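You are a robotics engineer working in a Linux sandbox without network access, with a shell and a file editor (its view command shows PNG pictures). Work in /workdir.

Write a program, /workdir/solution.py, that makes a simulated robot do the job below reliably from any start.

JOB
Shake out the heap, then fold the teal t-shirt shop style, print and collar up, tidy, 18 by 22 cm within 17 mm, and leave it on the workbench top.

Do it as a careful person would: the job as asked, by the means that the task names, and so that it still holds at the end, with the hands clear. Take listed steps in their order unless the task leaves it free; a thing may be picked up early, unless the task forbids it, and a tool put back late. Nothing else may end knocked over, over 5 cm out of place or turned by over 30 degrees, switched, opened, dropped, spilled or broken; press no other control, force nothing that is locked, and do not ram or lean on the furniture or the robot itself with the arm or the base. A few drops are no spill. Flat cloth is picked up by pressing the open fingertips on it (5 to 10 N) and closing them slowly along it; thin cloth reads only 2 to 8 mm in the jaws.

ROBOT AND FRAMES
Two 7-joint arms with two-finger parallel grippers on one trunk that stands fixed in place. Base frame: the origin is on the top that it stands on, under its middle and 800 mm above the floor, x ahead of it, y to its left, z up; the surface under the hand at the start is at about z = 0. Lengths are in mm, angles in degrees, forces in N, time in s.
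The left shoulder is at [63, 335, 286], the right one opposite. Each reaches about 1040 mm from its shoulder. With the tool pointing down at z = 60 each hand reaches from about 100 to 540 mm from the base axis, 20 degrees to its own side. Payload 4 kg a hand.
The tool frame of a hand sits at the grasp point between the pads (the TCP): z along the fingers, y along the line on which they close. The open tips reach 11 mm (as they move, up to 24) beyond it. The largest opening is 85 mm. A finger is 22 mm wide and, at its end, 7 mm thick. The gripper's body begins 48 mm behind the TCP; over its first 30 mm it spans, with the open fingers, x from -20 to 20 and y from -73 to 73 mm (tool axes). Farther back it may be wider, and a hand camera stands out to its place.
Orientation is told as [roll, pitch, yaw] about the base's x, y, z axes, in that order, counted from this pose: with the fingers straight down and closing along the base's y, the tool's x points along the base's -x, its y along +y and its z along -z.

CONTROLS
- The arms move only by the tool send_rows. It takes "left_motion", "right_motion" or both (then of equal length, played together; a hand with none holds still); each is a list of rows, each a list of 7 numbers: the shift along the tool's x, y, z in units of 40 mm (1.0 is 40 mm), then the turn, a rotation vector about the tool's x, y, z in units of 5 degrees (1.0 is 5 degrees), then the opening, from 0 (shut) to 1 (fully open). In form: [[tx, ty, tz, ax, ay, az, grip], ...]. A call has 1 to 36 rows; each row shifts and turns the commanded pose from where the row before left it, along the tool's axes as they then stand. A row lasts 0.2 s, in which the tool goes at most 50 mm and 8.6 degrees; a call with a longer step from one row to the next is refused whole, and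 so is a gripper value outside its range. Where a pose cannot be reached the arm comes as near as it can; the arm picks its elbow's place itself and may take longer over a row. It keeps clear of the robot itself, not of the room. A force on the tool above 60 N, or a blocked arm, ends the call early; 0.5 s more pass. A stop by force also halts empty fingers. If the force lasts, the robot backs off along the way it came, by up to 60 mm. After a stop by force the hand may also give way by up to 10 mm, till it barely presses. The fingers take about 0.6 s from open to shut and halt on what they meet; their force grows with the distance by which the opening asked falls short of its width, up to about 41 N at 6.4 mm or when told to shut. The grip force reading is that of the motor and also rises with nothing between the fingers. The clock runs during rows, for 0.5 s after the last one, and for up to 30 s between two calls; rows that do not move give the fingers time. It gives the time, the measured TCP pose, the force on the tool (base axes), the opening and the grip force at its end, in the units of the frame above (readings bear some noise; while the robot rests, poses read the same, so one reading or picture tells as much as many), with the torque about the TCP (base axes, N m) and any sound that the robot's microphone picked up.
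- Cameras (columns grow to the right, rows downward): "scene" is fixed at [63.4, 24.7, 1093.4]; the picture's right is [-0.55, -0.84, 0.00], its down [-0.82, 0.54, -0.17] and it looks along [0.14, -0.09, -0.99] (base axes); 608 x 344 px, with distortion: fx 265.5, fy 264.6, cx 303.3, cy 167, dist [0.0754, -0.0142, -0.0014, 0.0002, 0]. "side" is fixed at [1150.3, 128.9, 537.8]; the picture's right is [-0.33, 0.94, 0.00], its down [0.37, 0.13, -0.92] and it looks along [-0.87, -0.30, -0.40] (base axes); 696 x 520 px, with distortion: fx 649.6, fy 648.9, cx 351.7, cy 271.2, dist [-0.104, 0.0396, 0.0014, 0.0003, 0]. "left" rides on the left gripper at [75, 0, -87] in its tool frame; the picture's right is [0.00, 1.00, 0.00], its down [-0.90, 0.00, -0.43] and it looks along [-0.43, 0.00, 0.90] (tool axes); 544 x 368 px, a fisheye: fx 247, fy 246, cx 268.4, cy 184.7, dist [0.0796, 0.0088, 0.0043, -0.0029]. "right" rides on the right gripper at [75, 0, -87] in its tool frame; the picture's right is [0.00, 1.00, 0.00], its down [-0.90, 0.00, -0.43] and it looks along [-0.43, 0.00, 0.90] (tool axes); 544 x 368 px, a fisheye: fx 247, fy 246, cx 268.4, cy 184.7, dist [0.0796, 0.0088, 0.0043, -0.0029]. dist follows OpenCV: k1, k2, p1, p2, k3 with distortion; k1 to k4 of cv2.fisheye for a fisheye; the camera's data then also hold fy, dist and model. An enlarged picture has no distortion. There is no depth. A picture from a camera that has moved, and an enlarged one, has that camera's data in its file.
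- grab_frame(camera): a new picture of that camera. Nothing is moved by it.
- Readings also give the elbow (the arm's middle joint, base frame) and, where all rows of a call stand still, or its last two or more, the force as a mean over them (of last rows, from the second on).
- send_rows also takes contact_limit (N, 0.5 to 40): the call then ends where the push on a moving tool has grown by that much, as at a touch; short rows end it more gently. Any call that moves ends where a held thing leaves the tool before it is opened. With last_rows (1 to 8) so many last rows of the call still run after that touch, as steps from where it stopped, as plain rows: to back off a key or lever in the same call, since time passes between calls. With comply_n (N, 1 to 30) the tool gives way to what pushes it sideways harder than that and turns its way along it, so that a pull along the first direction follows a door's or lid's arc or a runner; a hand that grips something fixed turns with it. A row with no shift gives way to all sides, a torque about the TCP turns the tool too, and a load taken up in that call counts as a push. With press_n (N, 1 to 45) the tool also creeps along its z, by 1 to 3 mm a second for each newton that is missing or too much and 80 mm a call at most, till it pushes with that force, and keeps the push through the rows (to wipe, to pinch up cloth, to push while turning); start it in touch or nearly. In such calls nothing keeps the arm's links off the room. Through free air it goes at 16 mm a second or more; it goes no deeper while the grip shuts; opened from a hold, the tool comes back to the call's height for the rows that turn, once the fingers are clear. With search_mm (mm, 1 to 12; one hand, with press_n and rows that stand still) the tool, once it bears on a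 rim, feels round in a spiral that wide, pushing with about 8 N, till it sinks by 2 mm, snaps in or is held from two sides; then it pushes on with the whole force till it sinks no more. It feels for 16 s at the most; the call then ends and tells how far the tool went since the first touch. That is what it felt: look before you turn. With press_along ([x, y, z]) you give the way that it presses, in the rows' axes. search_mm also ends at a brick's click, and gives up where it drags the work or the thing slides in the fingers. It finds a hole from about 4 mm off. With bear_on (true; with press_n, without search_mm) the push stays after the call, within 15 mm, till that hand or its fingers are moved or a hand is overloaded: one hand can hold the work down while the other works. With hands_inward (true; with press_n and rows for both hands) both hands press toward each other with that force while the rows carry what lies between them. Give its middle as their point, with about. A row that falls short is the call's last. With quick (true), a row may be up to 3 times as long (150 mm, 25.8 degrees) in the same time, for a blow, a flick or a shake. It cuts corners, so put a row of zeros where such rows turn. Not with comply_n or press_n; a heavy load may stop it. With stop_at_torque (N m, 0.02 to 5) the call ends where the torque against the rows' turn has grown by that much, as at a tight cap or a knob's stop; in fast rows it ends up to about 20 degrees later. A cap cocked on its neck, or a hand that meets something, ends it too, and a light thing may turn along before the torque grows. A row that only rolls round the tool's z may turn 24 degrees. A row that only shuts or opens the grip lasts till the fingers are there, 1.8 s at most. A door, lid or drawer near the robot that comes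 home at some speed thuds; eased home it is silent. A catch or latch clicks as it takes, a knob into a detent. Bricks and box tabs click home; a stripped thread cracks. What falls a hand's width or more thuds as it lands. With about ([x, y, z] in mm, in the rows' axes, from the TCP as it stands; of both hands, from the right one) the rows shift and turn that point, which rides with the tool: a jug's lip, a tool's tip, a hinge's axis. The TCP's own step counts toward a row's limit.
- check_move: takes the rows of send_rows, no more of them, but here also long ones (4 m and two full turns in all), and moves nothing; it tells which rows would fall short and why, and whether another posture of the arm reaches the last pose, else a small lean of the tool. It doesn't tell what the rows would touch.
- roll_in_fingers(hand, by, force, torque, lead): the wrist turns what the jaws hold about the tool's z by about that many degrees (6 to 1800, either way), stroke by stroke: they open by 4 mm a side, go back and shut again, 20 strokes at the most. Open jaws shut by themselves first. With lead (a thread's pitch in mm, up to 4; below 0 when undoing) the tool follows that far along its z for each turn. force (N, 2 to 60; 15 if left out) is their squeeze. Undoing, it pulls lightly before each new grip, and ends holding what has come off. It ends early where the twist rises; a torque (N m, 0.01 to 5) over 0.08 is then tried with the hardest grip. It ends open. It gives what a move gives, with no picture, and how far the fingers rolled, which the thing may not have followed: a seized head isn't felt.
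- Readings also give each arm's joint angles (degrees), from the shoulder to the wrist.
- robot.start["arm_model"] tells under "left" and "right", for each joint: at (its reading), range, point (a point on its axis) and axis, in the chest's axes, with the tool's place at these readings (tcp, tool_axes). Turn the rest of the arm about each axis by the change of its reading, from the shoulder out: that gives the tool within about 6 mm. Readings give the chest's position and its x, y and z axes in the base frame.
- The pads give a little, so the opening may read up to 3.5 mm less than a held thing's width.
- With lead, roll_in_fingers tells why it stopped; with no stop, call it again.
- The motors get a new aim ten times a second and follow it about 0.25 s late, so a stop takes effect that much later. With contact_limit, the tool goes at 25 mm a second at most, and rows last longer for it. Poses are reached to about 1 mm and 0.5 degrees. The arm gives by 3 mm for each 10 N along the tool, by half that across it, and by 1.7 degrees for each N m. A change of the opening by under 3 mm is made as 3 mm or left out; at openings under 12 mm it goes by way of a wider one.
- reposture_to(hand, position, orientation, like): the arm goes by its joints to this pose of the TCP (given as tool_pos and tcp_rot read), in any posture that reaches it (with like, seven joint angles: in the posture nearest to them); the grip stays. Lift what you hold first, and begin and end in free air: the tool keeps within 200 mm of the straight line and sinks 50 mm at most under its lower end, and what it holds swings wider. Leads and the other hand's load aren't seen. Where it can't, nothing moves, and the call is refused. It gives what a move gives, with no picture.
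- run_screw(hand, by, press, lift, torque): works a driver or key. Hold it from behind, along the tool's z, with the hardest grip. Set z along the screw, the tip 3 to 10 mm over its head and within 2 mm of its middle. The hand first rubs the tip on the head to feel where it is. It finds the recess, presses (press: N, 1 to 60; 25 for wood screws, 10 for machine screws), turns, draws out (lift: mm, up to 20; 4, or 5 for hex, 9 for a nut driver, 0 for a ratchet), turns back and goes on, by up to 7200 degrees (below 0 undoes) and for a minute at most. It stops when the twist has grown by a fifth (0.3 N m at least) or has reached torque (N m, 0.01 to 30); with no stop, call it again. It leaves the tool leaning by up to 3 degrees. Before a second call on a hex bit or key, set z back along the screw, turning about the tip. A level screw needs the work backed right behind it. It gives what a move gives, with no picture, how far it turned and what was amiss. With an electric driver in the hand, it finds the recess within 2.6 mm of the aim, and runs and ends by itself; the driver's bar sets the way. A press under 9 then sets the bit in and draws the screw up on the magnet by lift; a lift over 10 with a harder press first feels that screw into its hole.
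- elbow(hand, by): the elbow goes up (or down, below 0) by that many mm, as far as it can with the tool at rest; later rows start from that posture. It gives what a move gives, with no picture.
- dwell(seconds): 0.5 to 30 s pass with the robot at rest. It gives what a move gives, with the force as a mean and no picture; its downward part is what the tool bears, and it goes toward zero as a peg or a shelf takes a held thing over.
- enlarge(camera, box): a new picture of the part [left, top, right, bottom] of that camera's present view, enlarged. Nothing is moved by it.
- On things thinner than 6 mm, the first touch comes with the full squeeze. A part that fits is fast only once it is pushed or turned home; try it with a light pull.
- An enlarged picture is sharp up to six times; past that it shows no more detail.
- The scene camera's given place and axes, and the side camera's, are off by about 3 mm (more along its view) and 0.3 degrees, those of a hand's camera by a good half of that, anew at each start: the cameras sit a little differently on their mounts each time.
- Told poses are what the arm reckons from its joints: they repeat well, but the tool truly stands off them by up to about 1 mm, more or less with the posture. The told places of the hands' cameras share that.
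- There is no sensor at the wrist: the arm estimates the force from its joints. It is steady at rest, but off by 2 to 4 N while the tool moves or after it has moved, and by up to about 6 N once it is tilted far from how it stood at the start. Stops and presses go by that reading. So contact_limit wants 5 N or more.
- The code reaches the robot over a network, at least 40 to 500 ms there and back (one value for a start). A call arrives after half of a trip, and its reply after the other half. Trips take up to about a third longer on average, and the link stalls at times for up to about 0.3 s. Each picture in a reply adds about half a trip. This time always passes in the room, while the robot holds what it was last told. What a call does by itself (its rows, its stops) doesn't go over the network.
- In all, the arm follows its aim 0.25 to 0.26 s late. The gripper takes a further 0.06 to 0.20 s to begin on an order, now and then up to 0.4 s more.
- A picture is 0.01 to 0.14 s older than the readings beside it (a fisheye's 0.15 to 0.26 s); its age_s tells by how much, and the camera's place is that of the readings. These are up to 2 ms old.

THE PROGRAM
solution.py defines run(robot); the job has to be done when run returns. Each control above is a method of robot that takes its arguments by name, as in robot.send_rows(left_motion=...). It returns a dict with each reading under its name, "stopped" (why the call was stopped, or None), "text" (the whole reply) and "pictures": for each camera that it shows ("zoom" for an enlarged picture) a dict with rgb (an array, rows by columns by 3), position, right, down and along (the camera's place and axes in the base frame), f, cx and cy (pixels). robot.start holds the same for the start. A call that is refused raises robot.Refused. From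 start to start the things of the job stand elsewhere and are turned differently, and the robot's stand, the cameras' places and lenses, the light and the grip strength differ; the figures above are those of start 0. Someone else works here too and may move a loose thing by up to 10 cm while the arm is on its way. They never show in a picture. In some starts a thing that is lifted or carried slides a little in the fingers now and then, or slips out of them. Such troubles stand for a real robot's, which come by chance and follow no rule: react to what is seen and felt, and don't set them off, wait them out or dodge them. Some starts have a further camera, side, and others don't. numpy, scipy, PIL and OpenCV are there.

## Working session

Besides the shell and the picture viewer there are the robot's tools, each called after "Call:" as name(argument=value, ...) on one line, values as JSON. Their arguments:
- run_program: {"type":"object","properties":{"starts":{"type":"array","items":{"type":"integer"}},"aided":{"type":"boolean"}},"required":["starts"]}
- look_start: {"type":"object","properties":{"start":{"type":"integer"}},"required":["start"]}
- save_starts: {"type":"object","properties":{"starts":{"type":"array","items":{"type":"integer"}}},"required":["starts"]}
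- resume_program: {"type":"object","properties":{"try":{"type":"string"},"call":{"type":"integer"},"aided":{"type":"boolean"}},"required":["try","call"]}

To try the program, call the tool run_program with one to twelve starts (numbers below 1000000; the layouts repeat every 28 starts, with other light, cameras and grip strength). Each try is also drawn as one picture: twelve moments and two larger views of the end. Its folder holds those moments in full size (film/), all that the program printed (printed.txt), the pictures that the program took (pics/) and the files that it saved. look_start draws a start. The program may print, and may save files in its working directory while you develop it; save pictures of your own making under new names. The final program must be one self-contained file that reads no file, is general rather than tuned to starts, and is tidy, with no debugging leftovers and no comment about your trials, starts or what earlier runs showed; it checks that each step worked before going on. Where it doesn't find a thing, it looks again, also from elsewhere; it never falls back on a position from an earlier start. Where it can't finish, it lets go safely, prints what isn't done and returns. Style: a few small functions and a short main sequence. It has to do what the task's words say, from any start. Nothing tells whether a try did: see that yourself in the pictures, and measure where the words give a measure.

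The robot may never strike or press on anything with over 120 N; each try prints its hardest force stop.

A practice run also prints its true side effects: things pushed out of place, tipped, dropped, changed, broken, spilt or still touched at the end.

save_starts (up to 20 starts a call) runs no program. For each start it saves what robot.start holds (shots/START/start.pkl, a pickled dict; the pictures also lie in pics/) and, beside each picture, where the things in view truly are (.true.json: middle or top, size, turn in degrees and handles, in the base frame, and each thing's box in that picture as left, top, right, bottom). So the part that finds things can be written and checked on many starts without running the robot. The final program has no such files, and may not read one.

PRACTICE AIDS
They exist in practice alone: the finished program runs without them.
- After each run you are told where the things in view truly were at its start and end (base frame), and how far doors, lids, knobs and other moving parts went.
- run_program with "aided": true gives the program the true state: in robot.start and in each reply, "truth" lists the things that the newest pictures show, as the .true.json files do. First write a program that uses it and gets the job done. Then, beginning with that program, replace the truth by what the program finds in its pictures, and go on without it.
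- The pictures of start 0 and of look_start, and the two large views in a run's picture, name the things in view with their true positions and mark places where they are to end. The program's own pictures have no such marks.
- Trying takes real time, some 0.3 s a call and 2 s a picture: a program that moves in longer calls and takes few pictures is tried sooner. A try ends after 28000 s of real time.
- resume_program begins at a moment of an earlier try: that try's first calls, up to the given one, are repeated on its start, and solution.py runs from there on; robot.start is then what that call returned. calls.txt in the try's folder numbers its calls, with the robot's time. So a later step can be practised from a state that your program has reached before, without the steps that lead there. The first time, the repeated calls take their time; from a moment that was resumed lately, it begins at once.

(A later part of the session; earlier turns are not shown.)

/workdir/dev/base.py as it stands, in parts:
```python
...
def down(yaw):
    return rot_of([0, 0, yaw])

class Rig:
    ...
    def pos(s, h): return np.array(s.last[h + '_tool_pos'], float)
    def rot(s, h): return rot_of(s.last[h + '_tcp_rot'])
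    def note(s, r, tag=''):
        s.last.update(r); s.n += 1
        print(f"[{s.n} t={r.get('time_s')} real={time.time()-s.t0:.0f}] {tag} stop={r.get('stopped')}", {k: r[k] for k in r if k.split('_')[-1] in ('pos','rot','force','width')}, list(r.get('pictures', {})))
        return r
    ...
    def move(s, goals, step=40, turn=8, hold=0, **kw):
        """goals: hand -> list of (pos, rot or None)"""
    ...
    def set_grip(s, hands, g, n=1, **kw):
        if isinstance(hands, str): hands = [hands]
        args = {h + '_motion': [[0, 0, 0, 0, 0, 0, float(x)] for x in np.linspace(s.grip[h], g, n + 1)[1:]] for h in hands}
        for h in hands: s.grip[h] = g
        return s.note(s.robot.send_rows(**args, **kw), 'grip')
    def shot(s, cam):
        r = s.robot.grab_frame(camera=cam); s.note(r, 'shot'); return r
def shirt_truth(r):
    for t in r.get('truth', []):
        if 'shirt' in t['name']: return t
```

View /workdir/runs/003_start0/film.png

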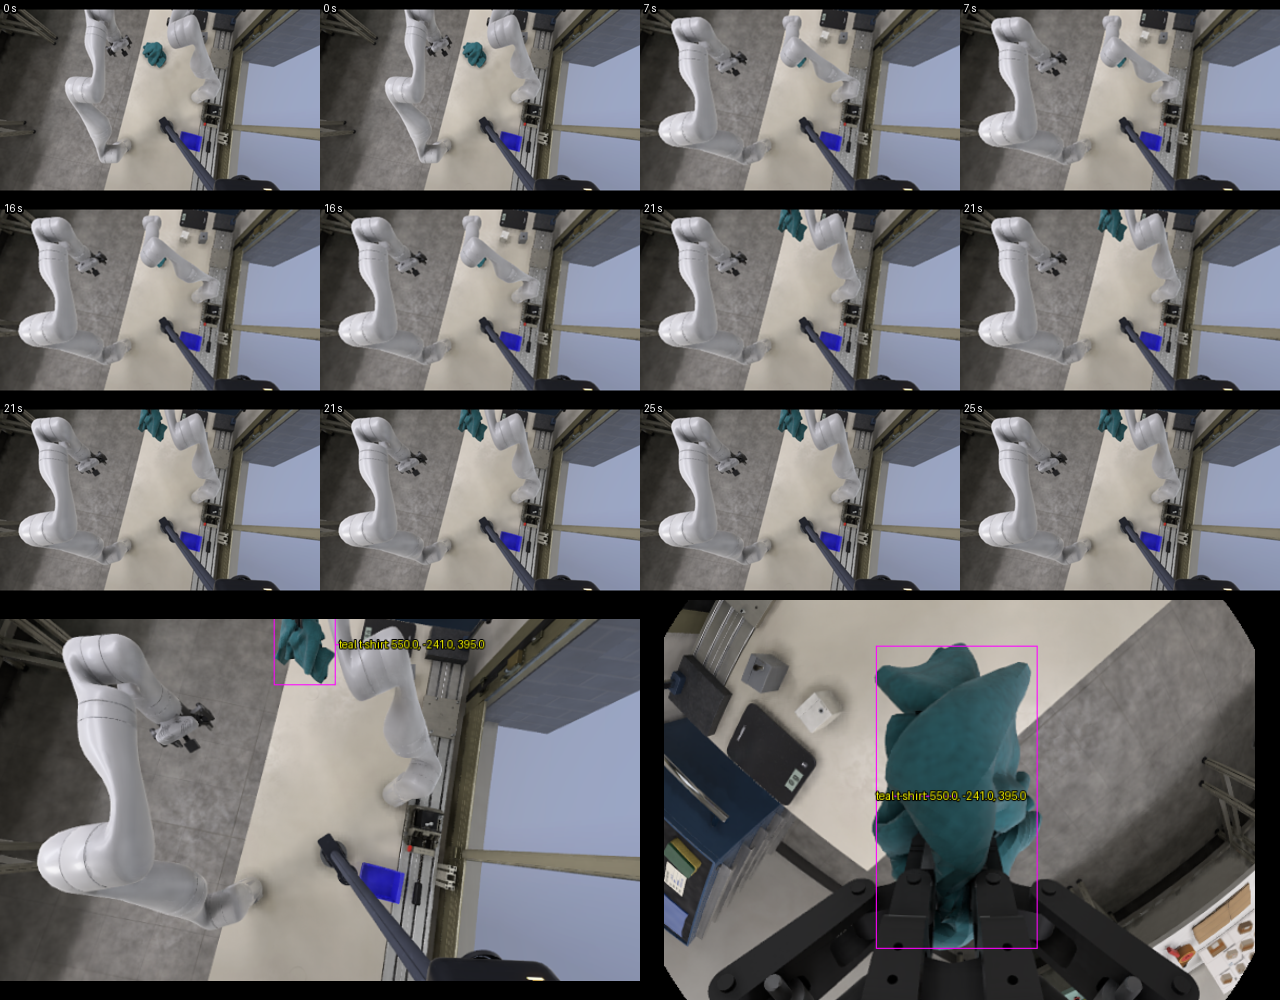

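```bash
cd /workdir; which gcc g++ cc clang tcc rustc go make; python3 -c "import numba" ; python3 -c "import mujoco"; python3 -c "import torch"; python3 -c "import matplotlib"; python3 -c "import sklearn"; python3 -c "import skimage"; ls $(python3 -c "import numpy,os;print(os.path.dirname(os.path.dirname(numpy.__file__)))"); lscpu | head -20
python3 -c "
import cv2,numpy as np
a=cv2.imread('runs/003_start0/pics/015_side.png');b=cv2.imread('runs/003_start0/pics/001_zoom.png');c=cv2.imread('runs/003_start0/pics/013_left.png')
o=np.zeros((720,696+608,3),np.uint8);o[:520,:696]=a;o[:346,696:]=b;o[350:718,696:696+544]=c;cv2.imwrite('v/a.png',o)"
```

```text
OpenGL
PIL
__pycache__
absl
absl_py-2.2.2.dist-info
etils
etils-1.12.0.dist-info
fsspec
fsspec-2024.12.0.dist-info
glfw
glfw-2.10.0.dist-info
importlib_resources
importlib_resources-6.4.4.dist-info
mujoco
mujoco-3.10.0.dist-info
mujoco.libs
numpy
numpy-2.3.5.dist-info
numpy.libs
pillow-12.3.0.dist-info
pillow.libs
pyopengl-3.1.10.dist-info
scipy
scipy-1.16.1.dist-info
scipy.libs
typing_extensions-4.15.0.dist-info
typing_extensions.py
zipp
zipp-3.21.0.dist-infowhich: no gcc in (/usr/local/sbin:/usr/local/bin:/usr/sbin:/usr/bin:/sbin:/bin)
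which: no g++ in (/usr/local/sbin:/usr/local/bin:/usr/sbin:/usr/bin:/sbin:/bin)
which: no cc in (/usr/local/sbin:/usr/local/bin:/usr/sbin:/usr/bin:/sbin:/bin)
which: no clang in (/usr/local/sbin:/usr/local/bin:/usr/sbin:/usr/bin:/sbin:/bin)
which: no tcc in (/usr/local/sbin:/usr/local/bin:/usr/sbin:/usr/bin:/sbin:/bin)
which: no rustc in (/usr/local/sbin:/usr/local/bin:/usr/sbin:/usr/bin:/sbin:/bin)
which: no go in (/usr/local/sbin:/usr/local/bin:/usr/sbin:/usr/bin:/sbin:/bin)
which: no make in (/usr/local/sbin:/usr/local/bin:/usr/sbin:/usr/bin:/sbin:/bin)
Traceback (most recent call last):
  File "<string>", line 1, in <module>
    import numba
ModuleNotFoundError: No module named 'numba'
Traceback (most recent call last):
  File "<string>", line 1, in <module>
    import torch
ModuleNotFoundError: No module named 'torch'
Traceback (most recent call last):
  File "<string>", line 1, in <module>
    import matplotlib
ModuleNotFoundError: No module named 'matplotlib'
Traceback (most recent call last):
  File "<string>", line 1, in <module>
    import sklearn
ModuleNotFoundError: No module named 'sklearn'
Traceback (most recent call last):
  File "<string>", line 1, in <module>
    import skimage
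ModuleNotFoundError: No module named 'skimage'
bash: lscpu: command not found
```

View /workdir/v/a.png

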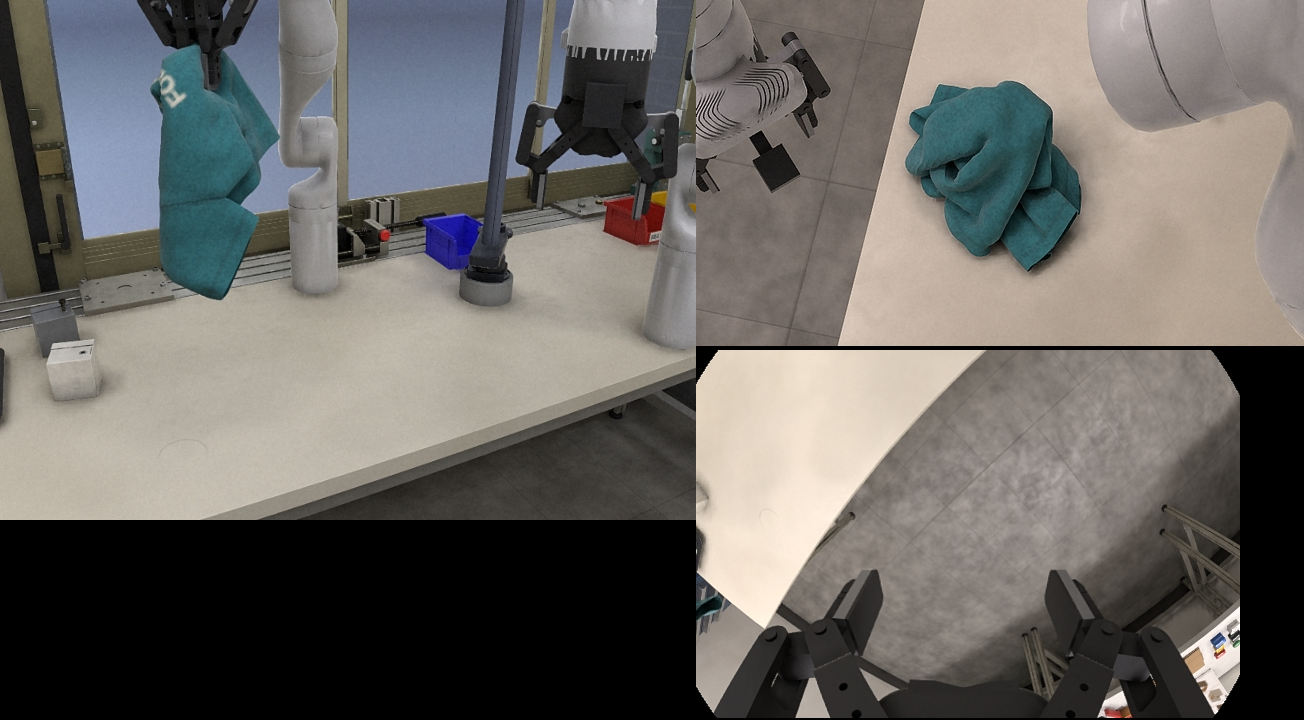

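```bash
cd /workdir
cat > dev/e2.py <<'E'
def reach(w): return 24 - 13 * (w / 85) ** 1.8
def pinch(g, h, xy, yaw, w=50, force=7):
    g.grip[h] = w / 85
    g.move({h: [([xy[0], xy[1], 150], down(yaw)), ([xy[0], xy[1], reach(w) + 8], None)]}, step=48, turn=8.4)
    rows = [[0, 0, 0, 0, 0, 0, w / 85]] * 2 + [[0, 0, 0, 0, 0, 0.002 * (-1) ** i, float(x)] for i, x in enumerate(np.linspace(w / 85, 0, 7)[1:])] + [[0, 0, 0, 0, 0, 0, 0]]
    g.grip[h] = 0
    r = g.note(g.robot.send_rows(**{h + '_motion': rows}, press_n=force), 'pinch')
def shake(g, h, d, n=3):
    v = g.rot(h).T @ np.array(d, float) / 40
    rows = ([[*map(float, v), 0, 0, 0, 0], [*map(float, -v), 0, 0, 0, 0]]) * n
    return g.note(g.robot.send_rows(**{h + '_motion': rows}, quick=True), 'shake')
def tilt(az, t, yaw):
    a = np.radians(az)
    return Rot.from_rotvec(np.array([np.sin(a), -np.cos(a), 0]) * np.radians(t)).as_matrix() @ down(yaw)
def zoom(g, cam, P, rad):
    p = g.robot.start['pictures'][cam]
    d = np.array(P, float) - p['position']; z = d @ p['along']
    u, v = p['cx'] + p['f'] * (d @ p['right']) / z, p['cy'] + p['f'] * (d @ p['down']) / z
    r = p['f'] * rad / z; H, W = p['rgb'].shape[:2]
    r = g.robot.enlarge(camera=cam, box=[max(0, u - r), max(0, v - r), min(W, u + r), min(H, v + r)])
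    print('   zoom', shirt_truth(r))
def run(robot):
    g = Rig(robot)
    t = shirt_truth(robot.start); print(t)
    c = np.array(t['centre']); oc = np.array(t['own_corners']); neck = np.array(t['neck'])
    k = {549: 0, 582: 1, 586: 2, 614: 3}[int(c[0])]
    P = [oc[0], oc[2], neck, oc[3]][k]
    d = (c - P)[:2]; d /= np.linalg.norm(d)
    yaw = np.degrees(np.arctan2(d[1], d[0])) + 90
    yaw = (yaw - 30) % 180 + 30          # 30..210
    print('yaw', yaw)
    g.move({'left': [([450, 250, 350], None)], 'right': [([500, -300, 250], down(yaw / 2))]}, step=48, turn=8.4)
    pinch(g, 'right', P[:2] + d * 8, yaw)
    p = g.pos('right')
    r = g.move({'right': [([p[0], p[1], 300], None), ([520, -220, 620], tilt(10, 45, yaw))]}, step=48, turn=8.4)
    r = g.shot('side'); print(shirt_truth(r))
    shake(g, 'right', [0, 0, -80])
    r = g.shot('side'); print(shirt_truth(r))
    low = min(np.array(shirt_truth(r)['own_corners'])[:, 2]); L = 620 - low
    u = np.array([-1, 1, 0]) / 2 ** .5
    s = np.array([580, -330, 0])
    r = g.move({'right': [(s + [0, 0, L + 20], None), (s + u * 120 + [0, 0, L - 130], down(yaw)), (s + u * L * 0.95 + [0, 0, 40], None)]}, step=45, turn=8.4)
    g.set_grip('right', 0.6)
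    p = g.pos('right')
    g.move({'right': [(p + [0, 0, 150], None), ([420, -620, 300], None)]}, step=48, turn=8.4)
    r = g.shot('side'); print(shirt_truth(r))
    zoom(g, 'scene', s + u * L / 2, 330)
E
cat dev/base.py dev/e2.py > solution.py
```

```text
(no output)
```

Call:
run_program(starts=[0,3,5,12], aided=true)

```text
start 0: the program ran to its end; ended at 28 s after 12 calls; force stops 0; side effects: none; picture: runs/004_start0/film.png
truly, at the start (base frame, mm): workbench top top [11.0, -46.0, 0.0], turned 135.0 degrees; teal t-shirt middle [549.0, -244.0, 32.0], its own corners (two of the hem, then the upper outer ends) [[594.0, -179.0, 1.0], [555.0, -241.0, 1.0], [440.0, -222.0, 1.0], [643.0, -248.0, 1.0]], the middle of its top edge [479.0, -296.0, 5.0], 21% lying open; test block middle [527.0, -520.0, 34.0], turned 123.0 degrees; short bolt middle [425.0, -623.0, 70.0], turned 143.0 degrees; bench scale tare button middle [646.0, -588.0, 19.0], slid to -0.0 (shut 0.0, open 2.0); test block middle [435.0, -640.0, 34.0], turned 143.0 degrees; bench scale middle [624.0, -688.0, 9.0], turned 135.0 degrees
truly, at the end (base frame, mm): workbench top top [11.0, -46.0, 0.0], turned 135.0 degrees; teal t-shirt middle [421.0, -198.0, 19.0], its own corners (two of the hem, then the upper outer ends) [[397.0, -126.0, 2.0], [429.0, -136.0, 2.0], [542.0, -355.0, 3.0], [456.0, -174.0, 5.0]], the middle of its top edge [504.0, -251.0, 12.0], 29% lying open; short bolt middle [425.0, -623.0, 70.0], turned 143.0 degrees; test block middle [435.0, -640.0, 34.0], turned 143.0 degrees; sash bolt middle [192.0, -790.0, 236.0], slid to -0.0 (shut 0.0, open 22.0); test block middle [527.0, -520.0, 34.0], turned 123.0 degrees; gauge slider middle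 [419.0, -908.0, 202.0], slid to 0.0 (shut 0.0, open 130.0); sash lever middle [213.0, -806.0, 117.0], turned to -0.0 degrees (shut 0.0, open 80.0); bench scale middle [624.0, -688.0, 9.0], turned 135.0 degrees; bench scale tare button middle [646.0, -588.0, 19.0], slid to -0.0 (shut 0.0, open 2.0); height gauge middle [454.0, -875.0, 147.0], turned 135.0 degrees
truly, parts that move: bench scale tare button slides from 0 (shut) to 2 (open) mm: -0 at the start, -0 to -0 on the way, -0 at the end; sash bolt slides from 0 (shut) to 22 (open) mm: -0 at the start, -0 to -0 on the way, -0 at the end; gauge slider slides from 0 (shut) to 130 (open) mm: 0 at the start, 0 to 0 on the way, 0 at the end; sash lever turns from 0 (shut) to 80 (open) degrees: -0 at the start, -0 to -0 on the way, -0 at the end
50.3, 350.3], 'left_tcp_rot': [0.1, 0.0, 0.0], 'left_force': [-1.6, 0.5, 0.5], 'left_gripper_width': 85.2, 'left_grip_force': 0.0, 'right_tool_pos': [520.3, -221.4, 616.9], 'right_tcp_rot': [-35.2, 29.9, 135.5], 'right_force': [-1.0, -1.6, 1.1], 'right_gripper_width': 7.8, 'right_grip_force': 34.3} []
[7 t=None real=137] shot stop=None {} ['side']
{'name': 'teal t-shirt', 'centre': [546.0, -236.0, 493.0], 'corners': [[480.0, -304.0, 370.0], [609.0, -302.0, 469.0], [596.0, -207.0, 495.0], [498.0, -138.0, 383.0]], 'top_z': 630.0, 'own_corners': [[554.0, -188.0, 530.0], [509.0, -139.0, 378.0], [523.0, -259.0, 296.0], [570.0, -190.0, 475.0]], 'lies_open': 0.12, 'neck': [584.0, -234.0, 411.0]}
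[8 t=20.6 real=199] move stop=None {'left_tool_pos': [449.5, 250.3, 350.3], 'left_tcp_rot': [0.1, 0.0, 0.0], 'left_force': [-1.8, 0.6, 0.3], 'left_gripper_width': 85.2, 'left_grip_force': 0.0, 'right_tool_pos': [364.2, -112.4, 42.1], 'right_tcp_rot': [-0.1, 0.7, 145.5], 'right_force': [1.3, -2.4, 8.4], 'right_gripper_width': 7.8, 'right_grip_force': 33.4} []
[9 t=22.8 real=221] grip stop=None {'left_tool_pos': [449.5, 250.4, 350.3], 'left_tcp_rot': [0.1, 0.0, 0.0], 'left_force': [-1.7, 0.6, 0.3], 'left_gripper_width': 85.2, 'left_grip_force': 0.0, 'right_tool_pos': [363.8, -111.9, 43.3], 'right_tcp_rot': [-0.5, 0.7, 145.5], 'right_force': [-0.4, -1.3, 0.7], 'right_gripper_width': 51.5, 'right_grip_force': 0.0} []
[10 t=27.3 real=233] move stop=None {'left_tool_pos': [449.5, 250.4, 350.2], 'left_tcp_rot': [0.1, 0.0, 0.0], 'left_force': [-1.8, 0.6, 0.3], 'left_gripper_width': 85.2, 'left_grip_force': 0.1, 'right_tool_pos': [421.2, -620.3, 296.5], 'right_tcp_rot': [0.0, 0.1, 145.2], 'right_force': [-0.3, -1.6, 1.0], 'right_gripper_width': 51.5, 'right_grip_force': 0.1} []
[11 t=None real=235] shot stop=None {} ['side']
{'name': 'teal t-shirt', 'centre': [421.0, -198.0, 19.0], 'corners': [[491.0, -361.0, 5.0], [542.0, -355.0, 3.0], [366.0, -84.0, 38.0], [310.0, -133.0, 21.0]], 'top_z': 68.0, 'own_corners': [[397.0, -126.0, 2.0], [429.0, -136.0, 2.0], [542.0, -355.0, 3.0], [456.0, -174.0, 5.0]], 'lies_open': 0.29, 'neck': [504.0, -251.0, 12.0]}
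   zoom {'name': 'teal t-shirt', 'centre': [421.0, -198.0, 19.0], 'corners': [[491.0, -361.0, 5.0], [542.0, -355.0, 3.0], [366.0, -84.0, 38.0], [310.0, -133.0, 21.0]], 'top_z': 68.0, 'own_corners': [[397.0, -126.0, 2.0], [429.0, -136.0, 2.0], [542.0, -355.0, 3.0], [456.0, -174.0, 5.0]], 'lies_open': 0.29, 'neck': [504.0, -251.0, 12.0]}

start 3: the program ran to its end; ended at 33 s after 12 calls; force stops 0; side effects: none; picture: runs/004_start3/film.png
truly, at the start (base frame, mm): workbench top top [11.0, -46.0, 0.0], turned 135.0 degrees; teal t-shirt middle [582.0, -325.0, 32.0], its own corners (two of the hem, then the upper outer ends) [[654.0, -291.0, 1.0], [589.0, -326.0, 1.0], [499.0, -252.0, 1.0], [662.0, -376.0, 1.0]], the middle of its top edge [495.0, -335.0, 5.0], 21% lying open; test block middle [527.0, -520.0, 34.0], turned 123.0 degrees; short bolt middle [425.0, -623.0, 70.0], turned 143.0 degrees; bench scale tare button middle [646.0, -588.0, 19.0], slid to -0.0 (shut 0.0, open 2.0); test block middle [435.0, -640.0, 34.0], turned 143.0 degrees; bench scale middle [624.0, -688.0, 9.0], turned 135.0 degrees
truly, at the end (base frame, mm): workbench top top [11.0, -46.0, 0.0], turned 135.0 degrees; teal t-shirt middle [401.0, -188.0, 14.0], its own corners (two of the hem, then the upper outer ends) [[483.0, -419.0, 7.0], [462.0, -213.0, 67.0], [248.0, 3.0, 3.0], [554.0, -298.0, 11.0]], the middle of its top edge [428.0, -132.0, 2.0], 46% lying open; short bolt middle [425.0, -623.0, 70.0], turned 143.0 degrees; test block middle [435.0, -640.0, 34.0], turned 143.0 degrees; sash bolt middle [192.0, -790.0, 236.0], slid to -0.0 (shut 0.0, open 22.0); gauge slider middle [419.0, -908.0, 202.0], slid to 0.0 (shut 0.0, open 130.0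); test block middle [527.0, -520.0, 34.0], turned 123.0 degrees; sash lever middle [213.0, -806.0, 117.0], turned to -0.0 degrees (shut 0.0, open 80.0); bench scale middle [624.0, -688.0, 9.0], turned 135.0 degrees; bench scale tare button middle [646.0, -588.0, 19.0], slid to -0.0 (shut 0.0, open 2.0); height gauge middle [454.0, -875.0, 147.0], turned 135.0 degrees
truly, parts that move: bench scale tare button slides from 0 (shut) to 2 (open) mm: -0 at the start, -0 to -0 on the way, -0 at the end; gauge slider slides from 0 (shut) to 130 (open) mm: 0 at the start, 0 to 0 on the way, 0 at the end; sash lever turns from 0 (shut) to 80 (open) degrees: -0 at the start, -0 to -0 on the way, -0 at the end; sash bolt slides from 0 (shut) to 22 (open) mm: -0 at the start, -0 to -0 on the way, -0 at the end
 [449.9, 248.6, 350.8], 'left_tcp_rot': [0.0, -0.1, 0.0], 'left_force': [0.6, 1.0, 1.8], 'left_gripper_width': 85.2, 'left_grip_force': 0.1, 'right_tool_pos': [520.9, -222.7, 617.7], 'right_tcp_rot': [-31.6, -33.7, 58.2], 'right_force': [-0.7, 3.2, -0.2], 'right_gripper_width': 4.4, 'right_grip_force': 15.4} []
[7 t=None real=192] shot stop=None {} ['side']
{'name': 'teal t-shirt', 'centre': [535.0, -235.0, 360.0], 'corners': [[554.0, -309.0, 147.0], [611.0, -230.0, 264.0], [594.0, -142.0, 439.0], [438.0, -236.0, 226.0]], 'top_z': 625.0, 'own_corners': [[555.0, -300.0, 142.0], [583.0, -278.0, 301.0], [541.0, -217.0, 600.0], [560.0, -237.0, 160.0]], 'lies_open': 0.11, 'neck': [598.0, -165.0, 390.0]}
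[8 t=25.6 real=234] move stop=None {'left_tool_pos': [449.9, 248.6, 350.8], 'left_tcp_rot': [-0.1, -0.1, 0.0], 'left_force': [0.6, 0.9, 1.8], 'left_gripper_width': 85.2, 'left_grip_force': 0.0, 'right_tool_pos': [258.4, -10.5, 39.3], 'right_tcp_rot': [-0.2, -0.1, 48.7], 'right_force': [-1.1, -0.3, 0.9], 'right_gripper_width': 4.0, 'right_grip_force': 14.9} []
[9 t=26.9 real=244] grip stop=None {'left_tool_pos': [449.9, 248.6, 350.7], 'left_tcp_rot': [-0.1, -0.1, 0.0], 'left_force': [0.6, 0.9, 1.8], 'left_gripper_width': 85.2, 'left_grip_force': 0.1, 'right_tool_pos': [258.8, -10.2, 39.5], 'right_tcp_rot': [0.0, -0.1, 48.7], 'right_force': [-2.0, 0.2, 0.0], 'right_gripper_width': 50.8, 'right_grip_force': 0.0} []
[10 t=32.1 real=258] move stop=None {'left_tool_pos': [449.9, 248.7, 350.7], 'left_tcp_rot': [-0.1, -0.1, 0.0], 'left_force': [0.6, 0.9, 1.8], 'left_gripper_width': 85.2, 'left_grip_force': 0.0, 'right_tool_pos': [421.1, -618.6, 301.9], 'right_tcp_rot': [-0.1, -0.1, 48.7], 'right_force': [-1.0, 0.5, 0.9], 'right_gripper_width': 50.8, 'right_grip_force': 0.0} []
[11 t=None real=260] shot stop=None {} ['side']
{'name': 'teal t-shirt', 'centre': [401.0, -188.0, 14.0], 'corners': [[461.0, -419.0, 4.0], [567.0, -264.0, 6.0], [258.0, 12.0, 20.0], [222.0, -34.0, 9.0]], 'top_z': 69.0, 'own_corners': [[483.0, -419.0, 7.0], [462.0, -213.0, 67.0], [248.0, 3.0, 3.0], [554.0, -298.0, 11.0]], 'lies_open': 0.46, 'neck': [428.0, -132.0, 2.0]}
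   zoom {'name': 'teal t-shirt', 'centre': [401.0, -188.0, 14.0], 'corners': [[461.0, -419.0, 4.0], [567.0, -264.0, 6.0], [258.0, 12.0, 20.0], [222.0, -34.0, 9.0]], 'top_z': 69.0, 'own_corners': [[483.0, -419.0, 7.0], [462.0, -213.0, 67.0], [248.0, 3.0, 3.0], [554.0, -298.0, 11.0]], 'lies_open': 0.46, 'neck': [428.0, -132.0, 2.0]}

start 5: the program ran to its end; ended at 42 s after 12 calls; force stops 0; side effects: none; picture: runs/004_start5/film.png
truly, at the start (base frame, mm): workbench top top [11.0, -46.0, 0.0], turned 135.0 degrees; teal t-shirt middle [586.0, -296.0, 32.0], its own corners (two of the hem, then the upper outer ends) [[633.0, -232.0, 1.0], [593.0, -293.0, 1.0], [478.0, -271.0, 1.0], [680.0, -303.0, 1.0]], the middle of its top edge [514.0, -346.0, 5.0], 21% lying open; test block middle [527.0, -520.0, 34.0], turned 123.0 degrees; short bolt middle [425.0, -623.0, 70.0], turned 143.0 degrees; test block middle [435.0, -640.0, 34.0], turned 143.0 degrees; bench scale tare button middle [646.0, -588.0, 19.0], slid to -0.0 (shut 0.0, open 2.0); bench scale middle [624.0, -688.0, 9.0], turned 135.0 degrees; sash bolt middle [192.0, -790.0, 236.0], slid to -0.0 (shut 0.0, open 22.0)
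truly, at the end (base frame, mm): workbench top top [11.0, -46.0, 0.0], turned 135.0 degrees; teal t-shirt middle [408.0, -154.0, 16.0], its own corners (two of the hem, then the upper outer ends) [[624.0, -279.0, 7.0], [437.0, -167.0, 1.0], [292.0, -59.0, 1.0], [463.0, -246.0, 7.0]], the middle of its top edge [305.0, -92.0, 20.0], 37% lying open; short bolt middle [425.0, -623.0, 70.0], turned 143.0 degrees; test block middle [435.0, -640.0, 34.0], turned 143.0 degrees; sash bolt middle [192.0, -790.0, 236.0], slid to -0.0 (shut 0.0, open 22.0); gauge slider middle [419.0, -908.0, 202.0], slid to 0.0 (shut 0.0, open 130.0); test block middle [527.0, -520.0, 34.0], turned 123.0 degrees; sash lever middle [213.0, -806.0, 117.0], turned to -0.0 degrees (shut 0.0, open 80.0); bench scale middle [624.0, -688.0, 9.0], turned 135.0 degrees; bench scale tare button middle [646.0, -588.0, 19.0], slid to -0.0 (shut 0.0, open 2.0); height gauge middle [454.0, -875.0, 147.0], turned 135.0 degrees
truly, parts that move: bench scale tare button slides from 0 (shut) to 2 (open) mm: -0 at the start, -0 to -0 on the way, -0 at the end; sash bolt slides from 0 (shut) to 22 (open) mm: -0 at the start, -0 to -0 on the way, -0 at the end; gauge slider slides from 0 (shut) to 130 (open) mm: 0 at the start, 0 to 0 on the way, 0 at the end; sash lever turns from 0 (shut) to 80 (open) degrees: -0 at the start, -0 to -0 on the way, -0 at the end
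, 249.3, 350.8], 'left_tcp_rot': [0.0, 0.0, 0.0], 'left_force': [-0.1, 0.3, -0.7], 'left_gripper_width': 85.2, 'left_grip_force': 0.1, 'right_tool_pos': [522.5, -217.9, 615.9], 'right_tcp_rot': [-42.0, 17.2, 117.9], 'right_force': [0.7, 1.3, -0.6], 'right_gripper_width': 2.9, 'right_grip_force': 19.5} []
[7 t=None real=295] shot stop=None {} ['side']
{'name': 'teal t-shirt', 'centre': [557.0, -228.0, 442.0], 'corners': [[487.0, -224.0, 529.0], [583.0, -313.0, 350.0], [623.0, -203.0, 220.0], [522.0, -142.0, 523.0]], 'top_z': 608.0, 'own_corners': [[610.0, -219.0, 203.0], [522.0, -167.0, 337.0], [496.0, -166.0, 518.0], [541.0, -266.0, 332.0]], 'lies_open': 0.11, 'neck': [512.0, -226.0, 575.0]}
[8 t=35.8 real=333] move stop=None {'left_tool_pos': [450.1, 249.3, 350.9], 'left_tcp_rot': [0.0, 0.0, 0.0], 'left_force': [-0.4, 0.7, -0.6], 'left_gripper_width': 85.2, 'left_grip_force': 0.0, 'right_tool_pos': [299.2, -50.8, 41.3], 'right_tcp_rot': [-0.1, 0.1, 124.7], 'right_force': [-1.3, -0.7, 1.7], 'right_gripper_width': 2.9, 'right_grip_force': 19.2} []
[9 t=37.1 real=346] grip stop=None {'left_tool_pos': [450.2, 249.3, 350.8], 'left_tcp_rot': [0.0, 0.0, 0.0], 'left_force': [-0.2, 0.5, -0.8], 'left_gripper_width': 85.2, 'left_grip_force': 0.0, 'right_tool_pos': [300.0, -50.9, 40.4], 'right_tcp_rot': [-0.1, 0.0, 124.8], 'right_force': [-1.6, -1.3, 0.1], 'right_gripper_width': 51.1, 'right_grip_force': 0.1} []
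[10 t=41.4 real=362] move stop=None {'left_tool_pos': [450.2, 249.1, 350.8], 'left_tcp_rot': [0.0, 0.0, 0.0], 'left_force': [-0.3, 0.4, -0.7], 'left_gripper_width': 85.2, 'left_grip_force': 0.0, 'right_tool_pos': [419.3, -619.0, 301.2], 'right_tcp_rot': [-0.1, -0.1, 124.8], 'right_force': [-1.7, -0.6, -0.1], 'right_gripper_width': 51.1, 'right_grip_force': 0.0} []
[11 t=None real=364] shot stop=None {} ['side']
{'name': 'teal t-shirt', 'centre': [408.0, -154.0, 16.0], 'corners': [[418.0, -308.0, 4.0], [625.0, -270.0, 13.0], [293.0, 3.0, 28.0], [266.0, -32.0, 17.0]], 'top_z': 57.0, 'own_corners': [[624.0, -279.0, 7.0], [437.0, -167.0, 1.0], [292.0, -59.0, 1.0], [463.0, -246.0, 7.0]], 'lies_open': 0.37, 'neck': [305.0, -92.0, 20.0]}
   zoom {'name': 'teal t-shirt', 'centre': [408.0, -154.0, 16.0], 'corners': [[418.0, -308.0, 4.0], [625.0, -270.0, 13.0], [293.0, 3.0, 28.0], [266.0, -32.0, 17.0]], 'top_z': 57.0, 'own_corners': [[624.0, -279.0, 7.0], [437.0, -167.0, 1.0], [292.0, -59.0, 1.0], [463.0, -246.0, 7.0]], 'lies_open': 0.37, 'neck': [305.0, -92.0, 20.0]}

start 12: the program ran to its end; ended at 28 s after 12 calls; force stops 0; side effects: none; picture: runs/004_start12/film.png
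truly, at the start (base frame, mm): workbench top top [11.0, -46.0, 0.0], turned 135.0 degrees; teal t-shirt middle [614.0, -310.0, 32.0], its own corners (two of the hem, then the upper outer ends) [[669.0, -253.0, 1.0], [621.0, -308.0, 1.0], [511.0, -270.0, 1.0], [706.0, -330.0, 1.0]], the middle of its top edge [536.0, -350.0, 5.0], 21% lying open; test block middle [527.0, -520.0, 34.0], turned 123.0 degrees; short bolt middle [425.0, -623.0, 70.0], turned 143.0 degrees; test block middle [435.0, -640.0, 34.0], turned 143.0 degrees; bench scale tare button middle [646.0, -588.0, 19.0], slid to -0.0 (shut 0.0, open 2.0); bench scale middle [624.0, -688.0, 9.0], turned 135.0 degrees
truly, at the end (base frame, mm): workbench top top [11.0, -46.0, 0.0], turned 135.0 degrees; teal t-shirt middle [408.0, -156.0, 11.0], its own corners (two of the hem, then the upper outer ends) [[474.0, -192.0, 10.0], [572.0, -287.0, 3.0], [547.0, -303.0, 5.0], [301.0, -42.0, 10.0]], the middle of its top edge [317.0, -220.0, 2.0], 46% lying open; short bolt middle [425.0, -623.0, 70.0], turned 143.0 degrees; test block middle [435.0, -640.0, 34.0], turned 143.0 degrees; test block middle [527.0, -520.0, 34.0], turned 123.0 degrees; gauge slider middle [419.0, -908.0, 202.0], slid to 0.0 (shut 0.0, open 130.0); sash lever middle [213.0, -806.0, 117.0], turned to -0.0 degrees (shut 0.0, open 80.0); bench scale middle [624.0, -688.0, 9.0], turned 135.0 degrees; bench scale tare button middle [646.0, -588.0, 19.0], slid to -0.0 (shut 0.0, open 2.0); height gauge middle [454.0, -875.0, 147.0], turned 135.0 degrees
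truly, parts that move: bench scale tare button slides from 0 (shut) to 2 (open) mm: -0 at the start, -0 to -0 on the way, -0 at the end; gauge slider slides from 0 (shut) to 130 (open) mm: 0 at the start, 0 to 0 on the way, 0 at the end; sash lever turns from 0 (shut) to 80 (open) degrees: -0 at the start, -0 to -0 on the way, -0 at the end
: [449.8, 249.4, 350.1], 'left_tcp_rot': [0.0, 0.0, 0.0], 'left_force': [-0.1, 0.8, -0.3], 'left_gripper_width': 85.1, 'left_grip_force': 0.0, 'right_tool_pos': [522.7, -217.8, 616.4], 'right_tcp_rot': [-42.6, -15.4, 84.0], 'right_force': [-0.7, 0.1, -2.5], 'right_gripper_width': 4.5, 'right_grip_force': 32.3} []
[7 t=None real=144] shot stop=None {} ['side']
{'name': 'teal t-shirt', 'centre': [539.0, -211.0, 405.0], 'corners': [[461.0, -252.0, 264.0], [534.0, -292.0, 550.0], [606.0, -136.0, 309.0], [560.0, -105.0, 269.0]], 'top_z': 614.0, 'own_corners': [[592.0, -229.0, 349.0], [523.0, -163.0, 183.0], [574.0, -242.0, 208.0], [546.0, -216.0, 594.0]], 'lies_open': 0.12, 'neck': [483.0, -256.0, 419.0]}
[8 t=19.9 real=198] move stop=None {'left_tool_pos': [449.8, 249.5, 350.1], 'left_tcp_rot': [0.0, 0.0, 0.0], 'left_force': [-0.3, 0.8, -0.2], 'left_gripper_width': 85.1, 'left_grip_force': 0.3, 'right_tool_pos': [285.3, -36.4, 40.0], 'right_tcp_rot': [-0.3, 0.2, 77.5], 'right_force': [0.7, 0.4, 1.2], 'right_gripper_width': 4.5, 'right_grip_force': 31.7} []
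[9 t=22.2 real=217] grip stop=None {'left_tool_pos': [449.8, 249.4, 350.1], 'left_tcp_rot': [0.0, 0.0, 0.0], 'left_force': [-0.2, 0.7, -0.3], 'left_gripper_width': 85.1, 'left_grip_force': 0.1, 'right_tool_pos': [285.6, -36.4, 41.1], 'right_tcp_rot': [0.0, 0.3, 77.4], 'right_force': [0.7, 0.0, 0.1], 'right_gripper_width': 51.5, 'right_grip_force': 0.0} []
[10 t=27.1 real=229] move stop=None {'left_tool_pos': [449.8, 249.5, 350.0], 'left_tcp_rot': [0.0, 0.0, 0.0], 'left_force': [-0.2, 0.8, -0.4], 'left_gripper_width': 85.1, 'left_grip_force': 0.1, 'right_tool_pos': [422.3, -620.0, 297.6], 'right_tcp_rot': [0.0, 0.0, 77.5], 'right_force': [0.6, 0.4, 1.0], 'right_gripper_width': 51.5, 'right_grip_force': 0.0} []
[11 t=None real=231] shot stop=None {} ['side']
{'name': 'teal t-shirt', 'centre': [408.0, -156.0, 11.0], 'corners': [[242.0, -138.0, 8.0], [557.0, -300.0, 3.0], [549.0, -102.0, 3.0], [312.0, 10.0, 17.0]], 'top_z': 39.0, 'own_corners': [[474.0, -192.0, 10.0], [572.0, -287.0, 3.0], [547.0, -303.0, 5.0], [301.0, -42.0, 10.0]], 'lies_open': 0.46, 'neck': [317.0, -220.0, 2.0]}
   zoom {'name': 'teal t-shirt', 'centre': [408.0, -156.0, 11.0], 'corners': [[242.0, -138.0, 8.0], [557.0, -300.0, 3.0], [549.0, -102.0, 3.0], [312.0, 10.0, 17.0]], 'top_z': 39.0, 'own_corners': [[474.0, -192.0, 10.0], [572.0, -287.0, 3.0], [547.0, -303.0, 5.0], [301.0, -42.0, 10.0]], 'lies_open': 0.46, 'neck': [317.0, -220.0, 2.0]}
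```

```bash
cd /workdir; ls runs
```

```text
003_start0
004_start0
004_start12
004_start3
004_start5
```

```bash
cd /workdir; cat > dev/mont.py <<'E'
import sys, cv2, numpy as np
def montage(files, out, cols=3, w=600, h=None):
    ims=[cv2.imread(f) if isinstance(f,str) else f for f in files]
    ims=[cv2.resize(i,(w,int(i.shape[0]*w/i.shape[1])),interpolation=cv2.INTER_AREA if i.shape[1]>w else cv2.INTER_CUBIC) for i in ims]
    rows=[]
    for a in range(0,len(ims),cols):
        r=ims[a:a+cols]; H=max(i.shape[0] for i in r)
        r=[cv2.copyMakeBorder(i,0,H-i.shape[0],0,0,0) for i in r]
        while len(r)<cols: r.append(np.zeros((H,w,3),np.uint8))
        rows.append(np.hstack(r))
    cv2.imwrite(out,np.vstack(rows))
if __name__=='__main__':
    montage(sys.argv[4:],sys.argv[1],int(sys.argv[2]),int(sys.argv[3]))
E
ls runs/004_start0/pics; f=""; for s in 0 3 5 12; do f="$f $(ls runs/004_start$s/pics/0[0-9][0-9]_{side,zoom}.png | sort | grep -v 000_ | sed -n '2,4p')"; done; python3 dev/mont.py v/a.png 3 560 $f; cat runs/004_start5/calls.txt; cat runs/004_start3/calls.txt; grep -h pinch runs/004_*/printed.txt | cut -c1-40,190-
```

```text
000_left.json
000_left.png
000_right.json
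000_right.png
000_scene.json
000_scene.png
000_side.json
000_side.png
007_side.json
007_side.png
009_side.json
009_side.png
015_side.json
015_side.png
016_zoom.json
016_zoom.png
1 2.3 s send_rows
2 5.2 s send_rows
3 24.3 s send_rows
4 27.8 s send_rows
5 28.0 s grab_frame
6 30.7 s send_rows
7 30.9 s grab_frame
8 35.8 s send_rows
9 37.1 s send_rows
10 41.4 s send_rows
11 41.6 s grab_frame
12 42.0 s enlarge
1 2.7 s send_rows
2 4.6 s send_rows
3 13.9 s send_rows
4 17.2 s send_rows
5 17.5 s grab_frame
6 20.2 s send_rows
7 20.5 s grab_frame
8 25.6 s send_rows
9 26.9 s send_rows
10 32.1 s send_rows
11 32.3 s grab_frame
12 32.7 s enlarge
[3 t=9.0 real=60] pinch stop=None {'left1, 'right_tool_pos': [590.5, -186.8, 35.7], 'right_tcp_rot': [0.0, 0.2, 145.5], 'right_force': [-1.2, -1.9, 7.0], 'right_gripper_width': 8.4, 'right_grip_force': 36.7} []
[3 t=7.7 real=58] pinch stop=None {'left, 'right_tool_pos': [698.5, -328.9, 30.1], 'right_tcp_rot': [-0.2, -0.2, 77.7], 'right_force': [-0.8, -1.0, 6.7], 'right_gripper_width': 4.8, 'right_grip_force': 34.3} []
[3 t=13.9 real=117] pinch stop=None {'le 0.0, 'right_tool_pos': [506.9, -257.8, 27.5], 'right_tcp_rot': [-0.5, 0.0, 48.9], 'right_force': [0.4, -1.0, 5.5], 'right_gripper_width': 4.4, 'right_grip_force': 16.4} []
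[3 t=24.3 real=233] pinch stop=None {'le: 0.2, 'right_tool_pos': [521.8, -341.2, 29.3], 'right_tcp_rot': [-0.5, 0.0, 125.2], 'right_force': [-2.2, -0.6, 5.8], 'right_gripper_width': 3.1, 'right_grip_force': 20.3} []
```

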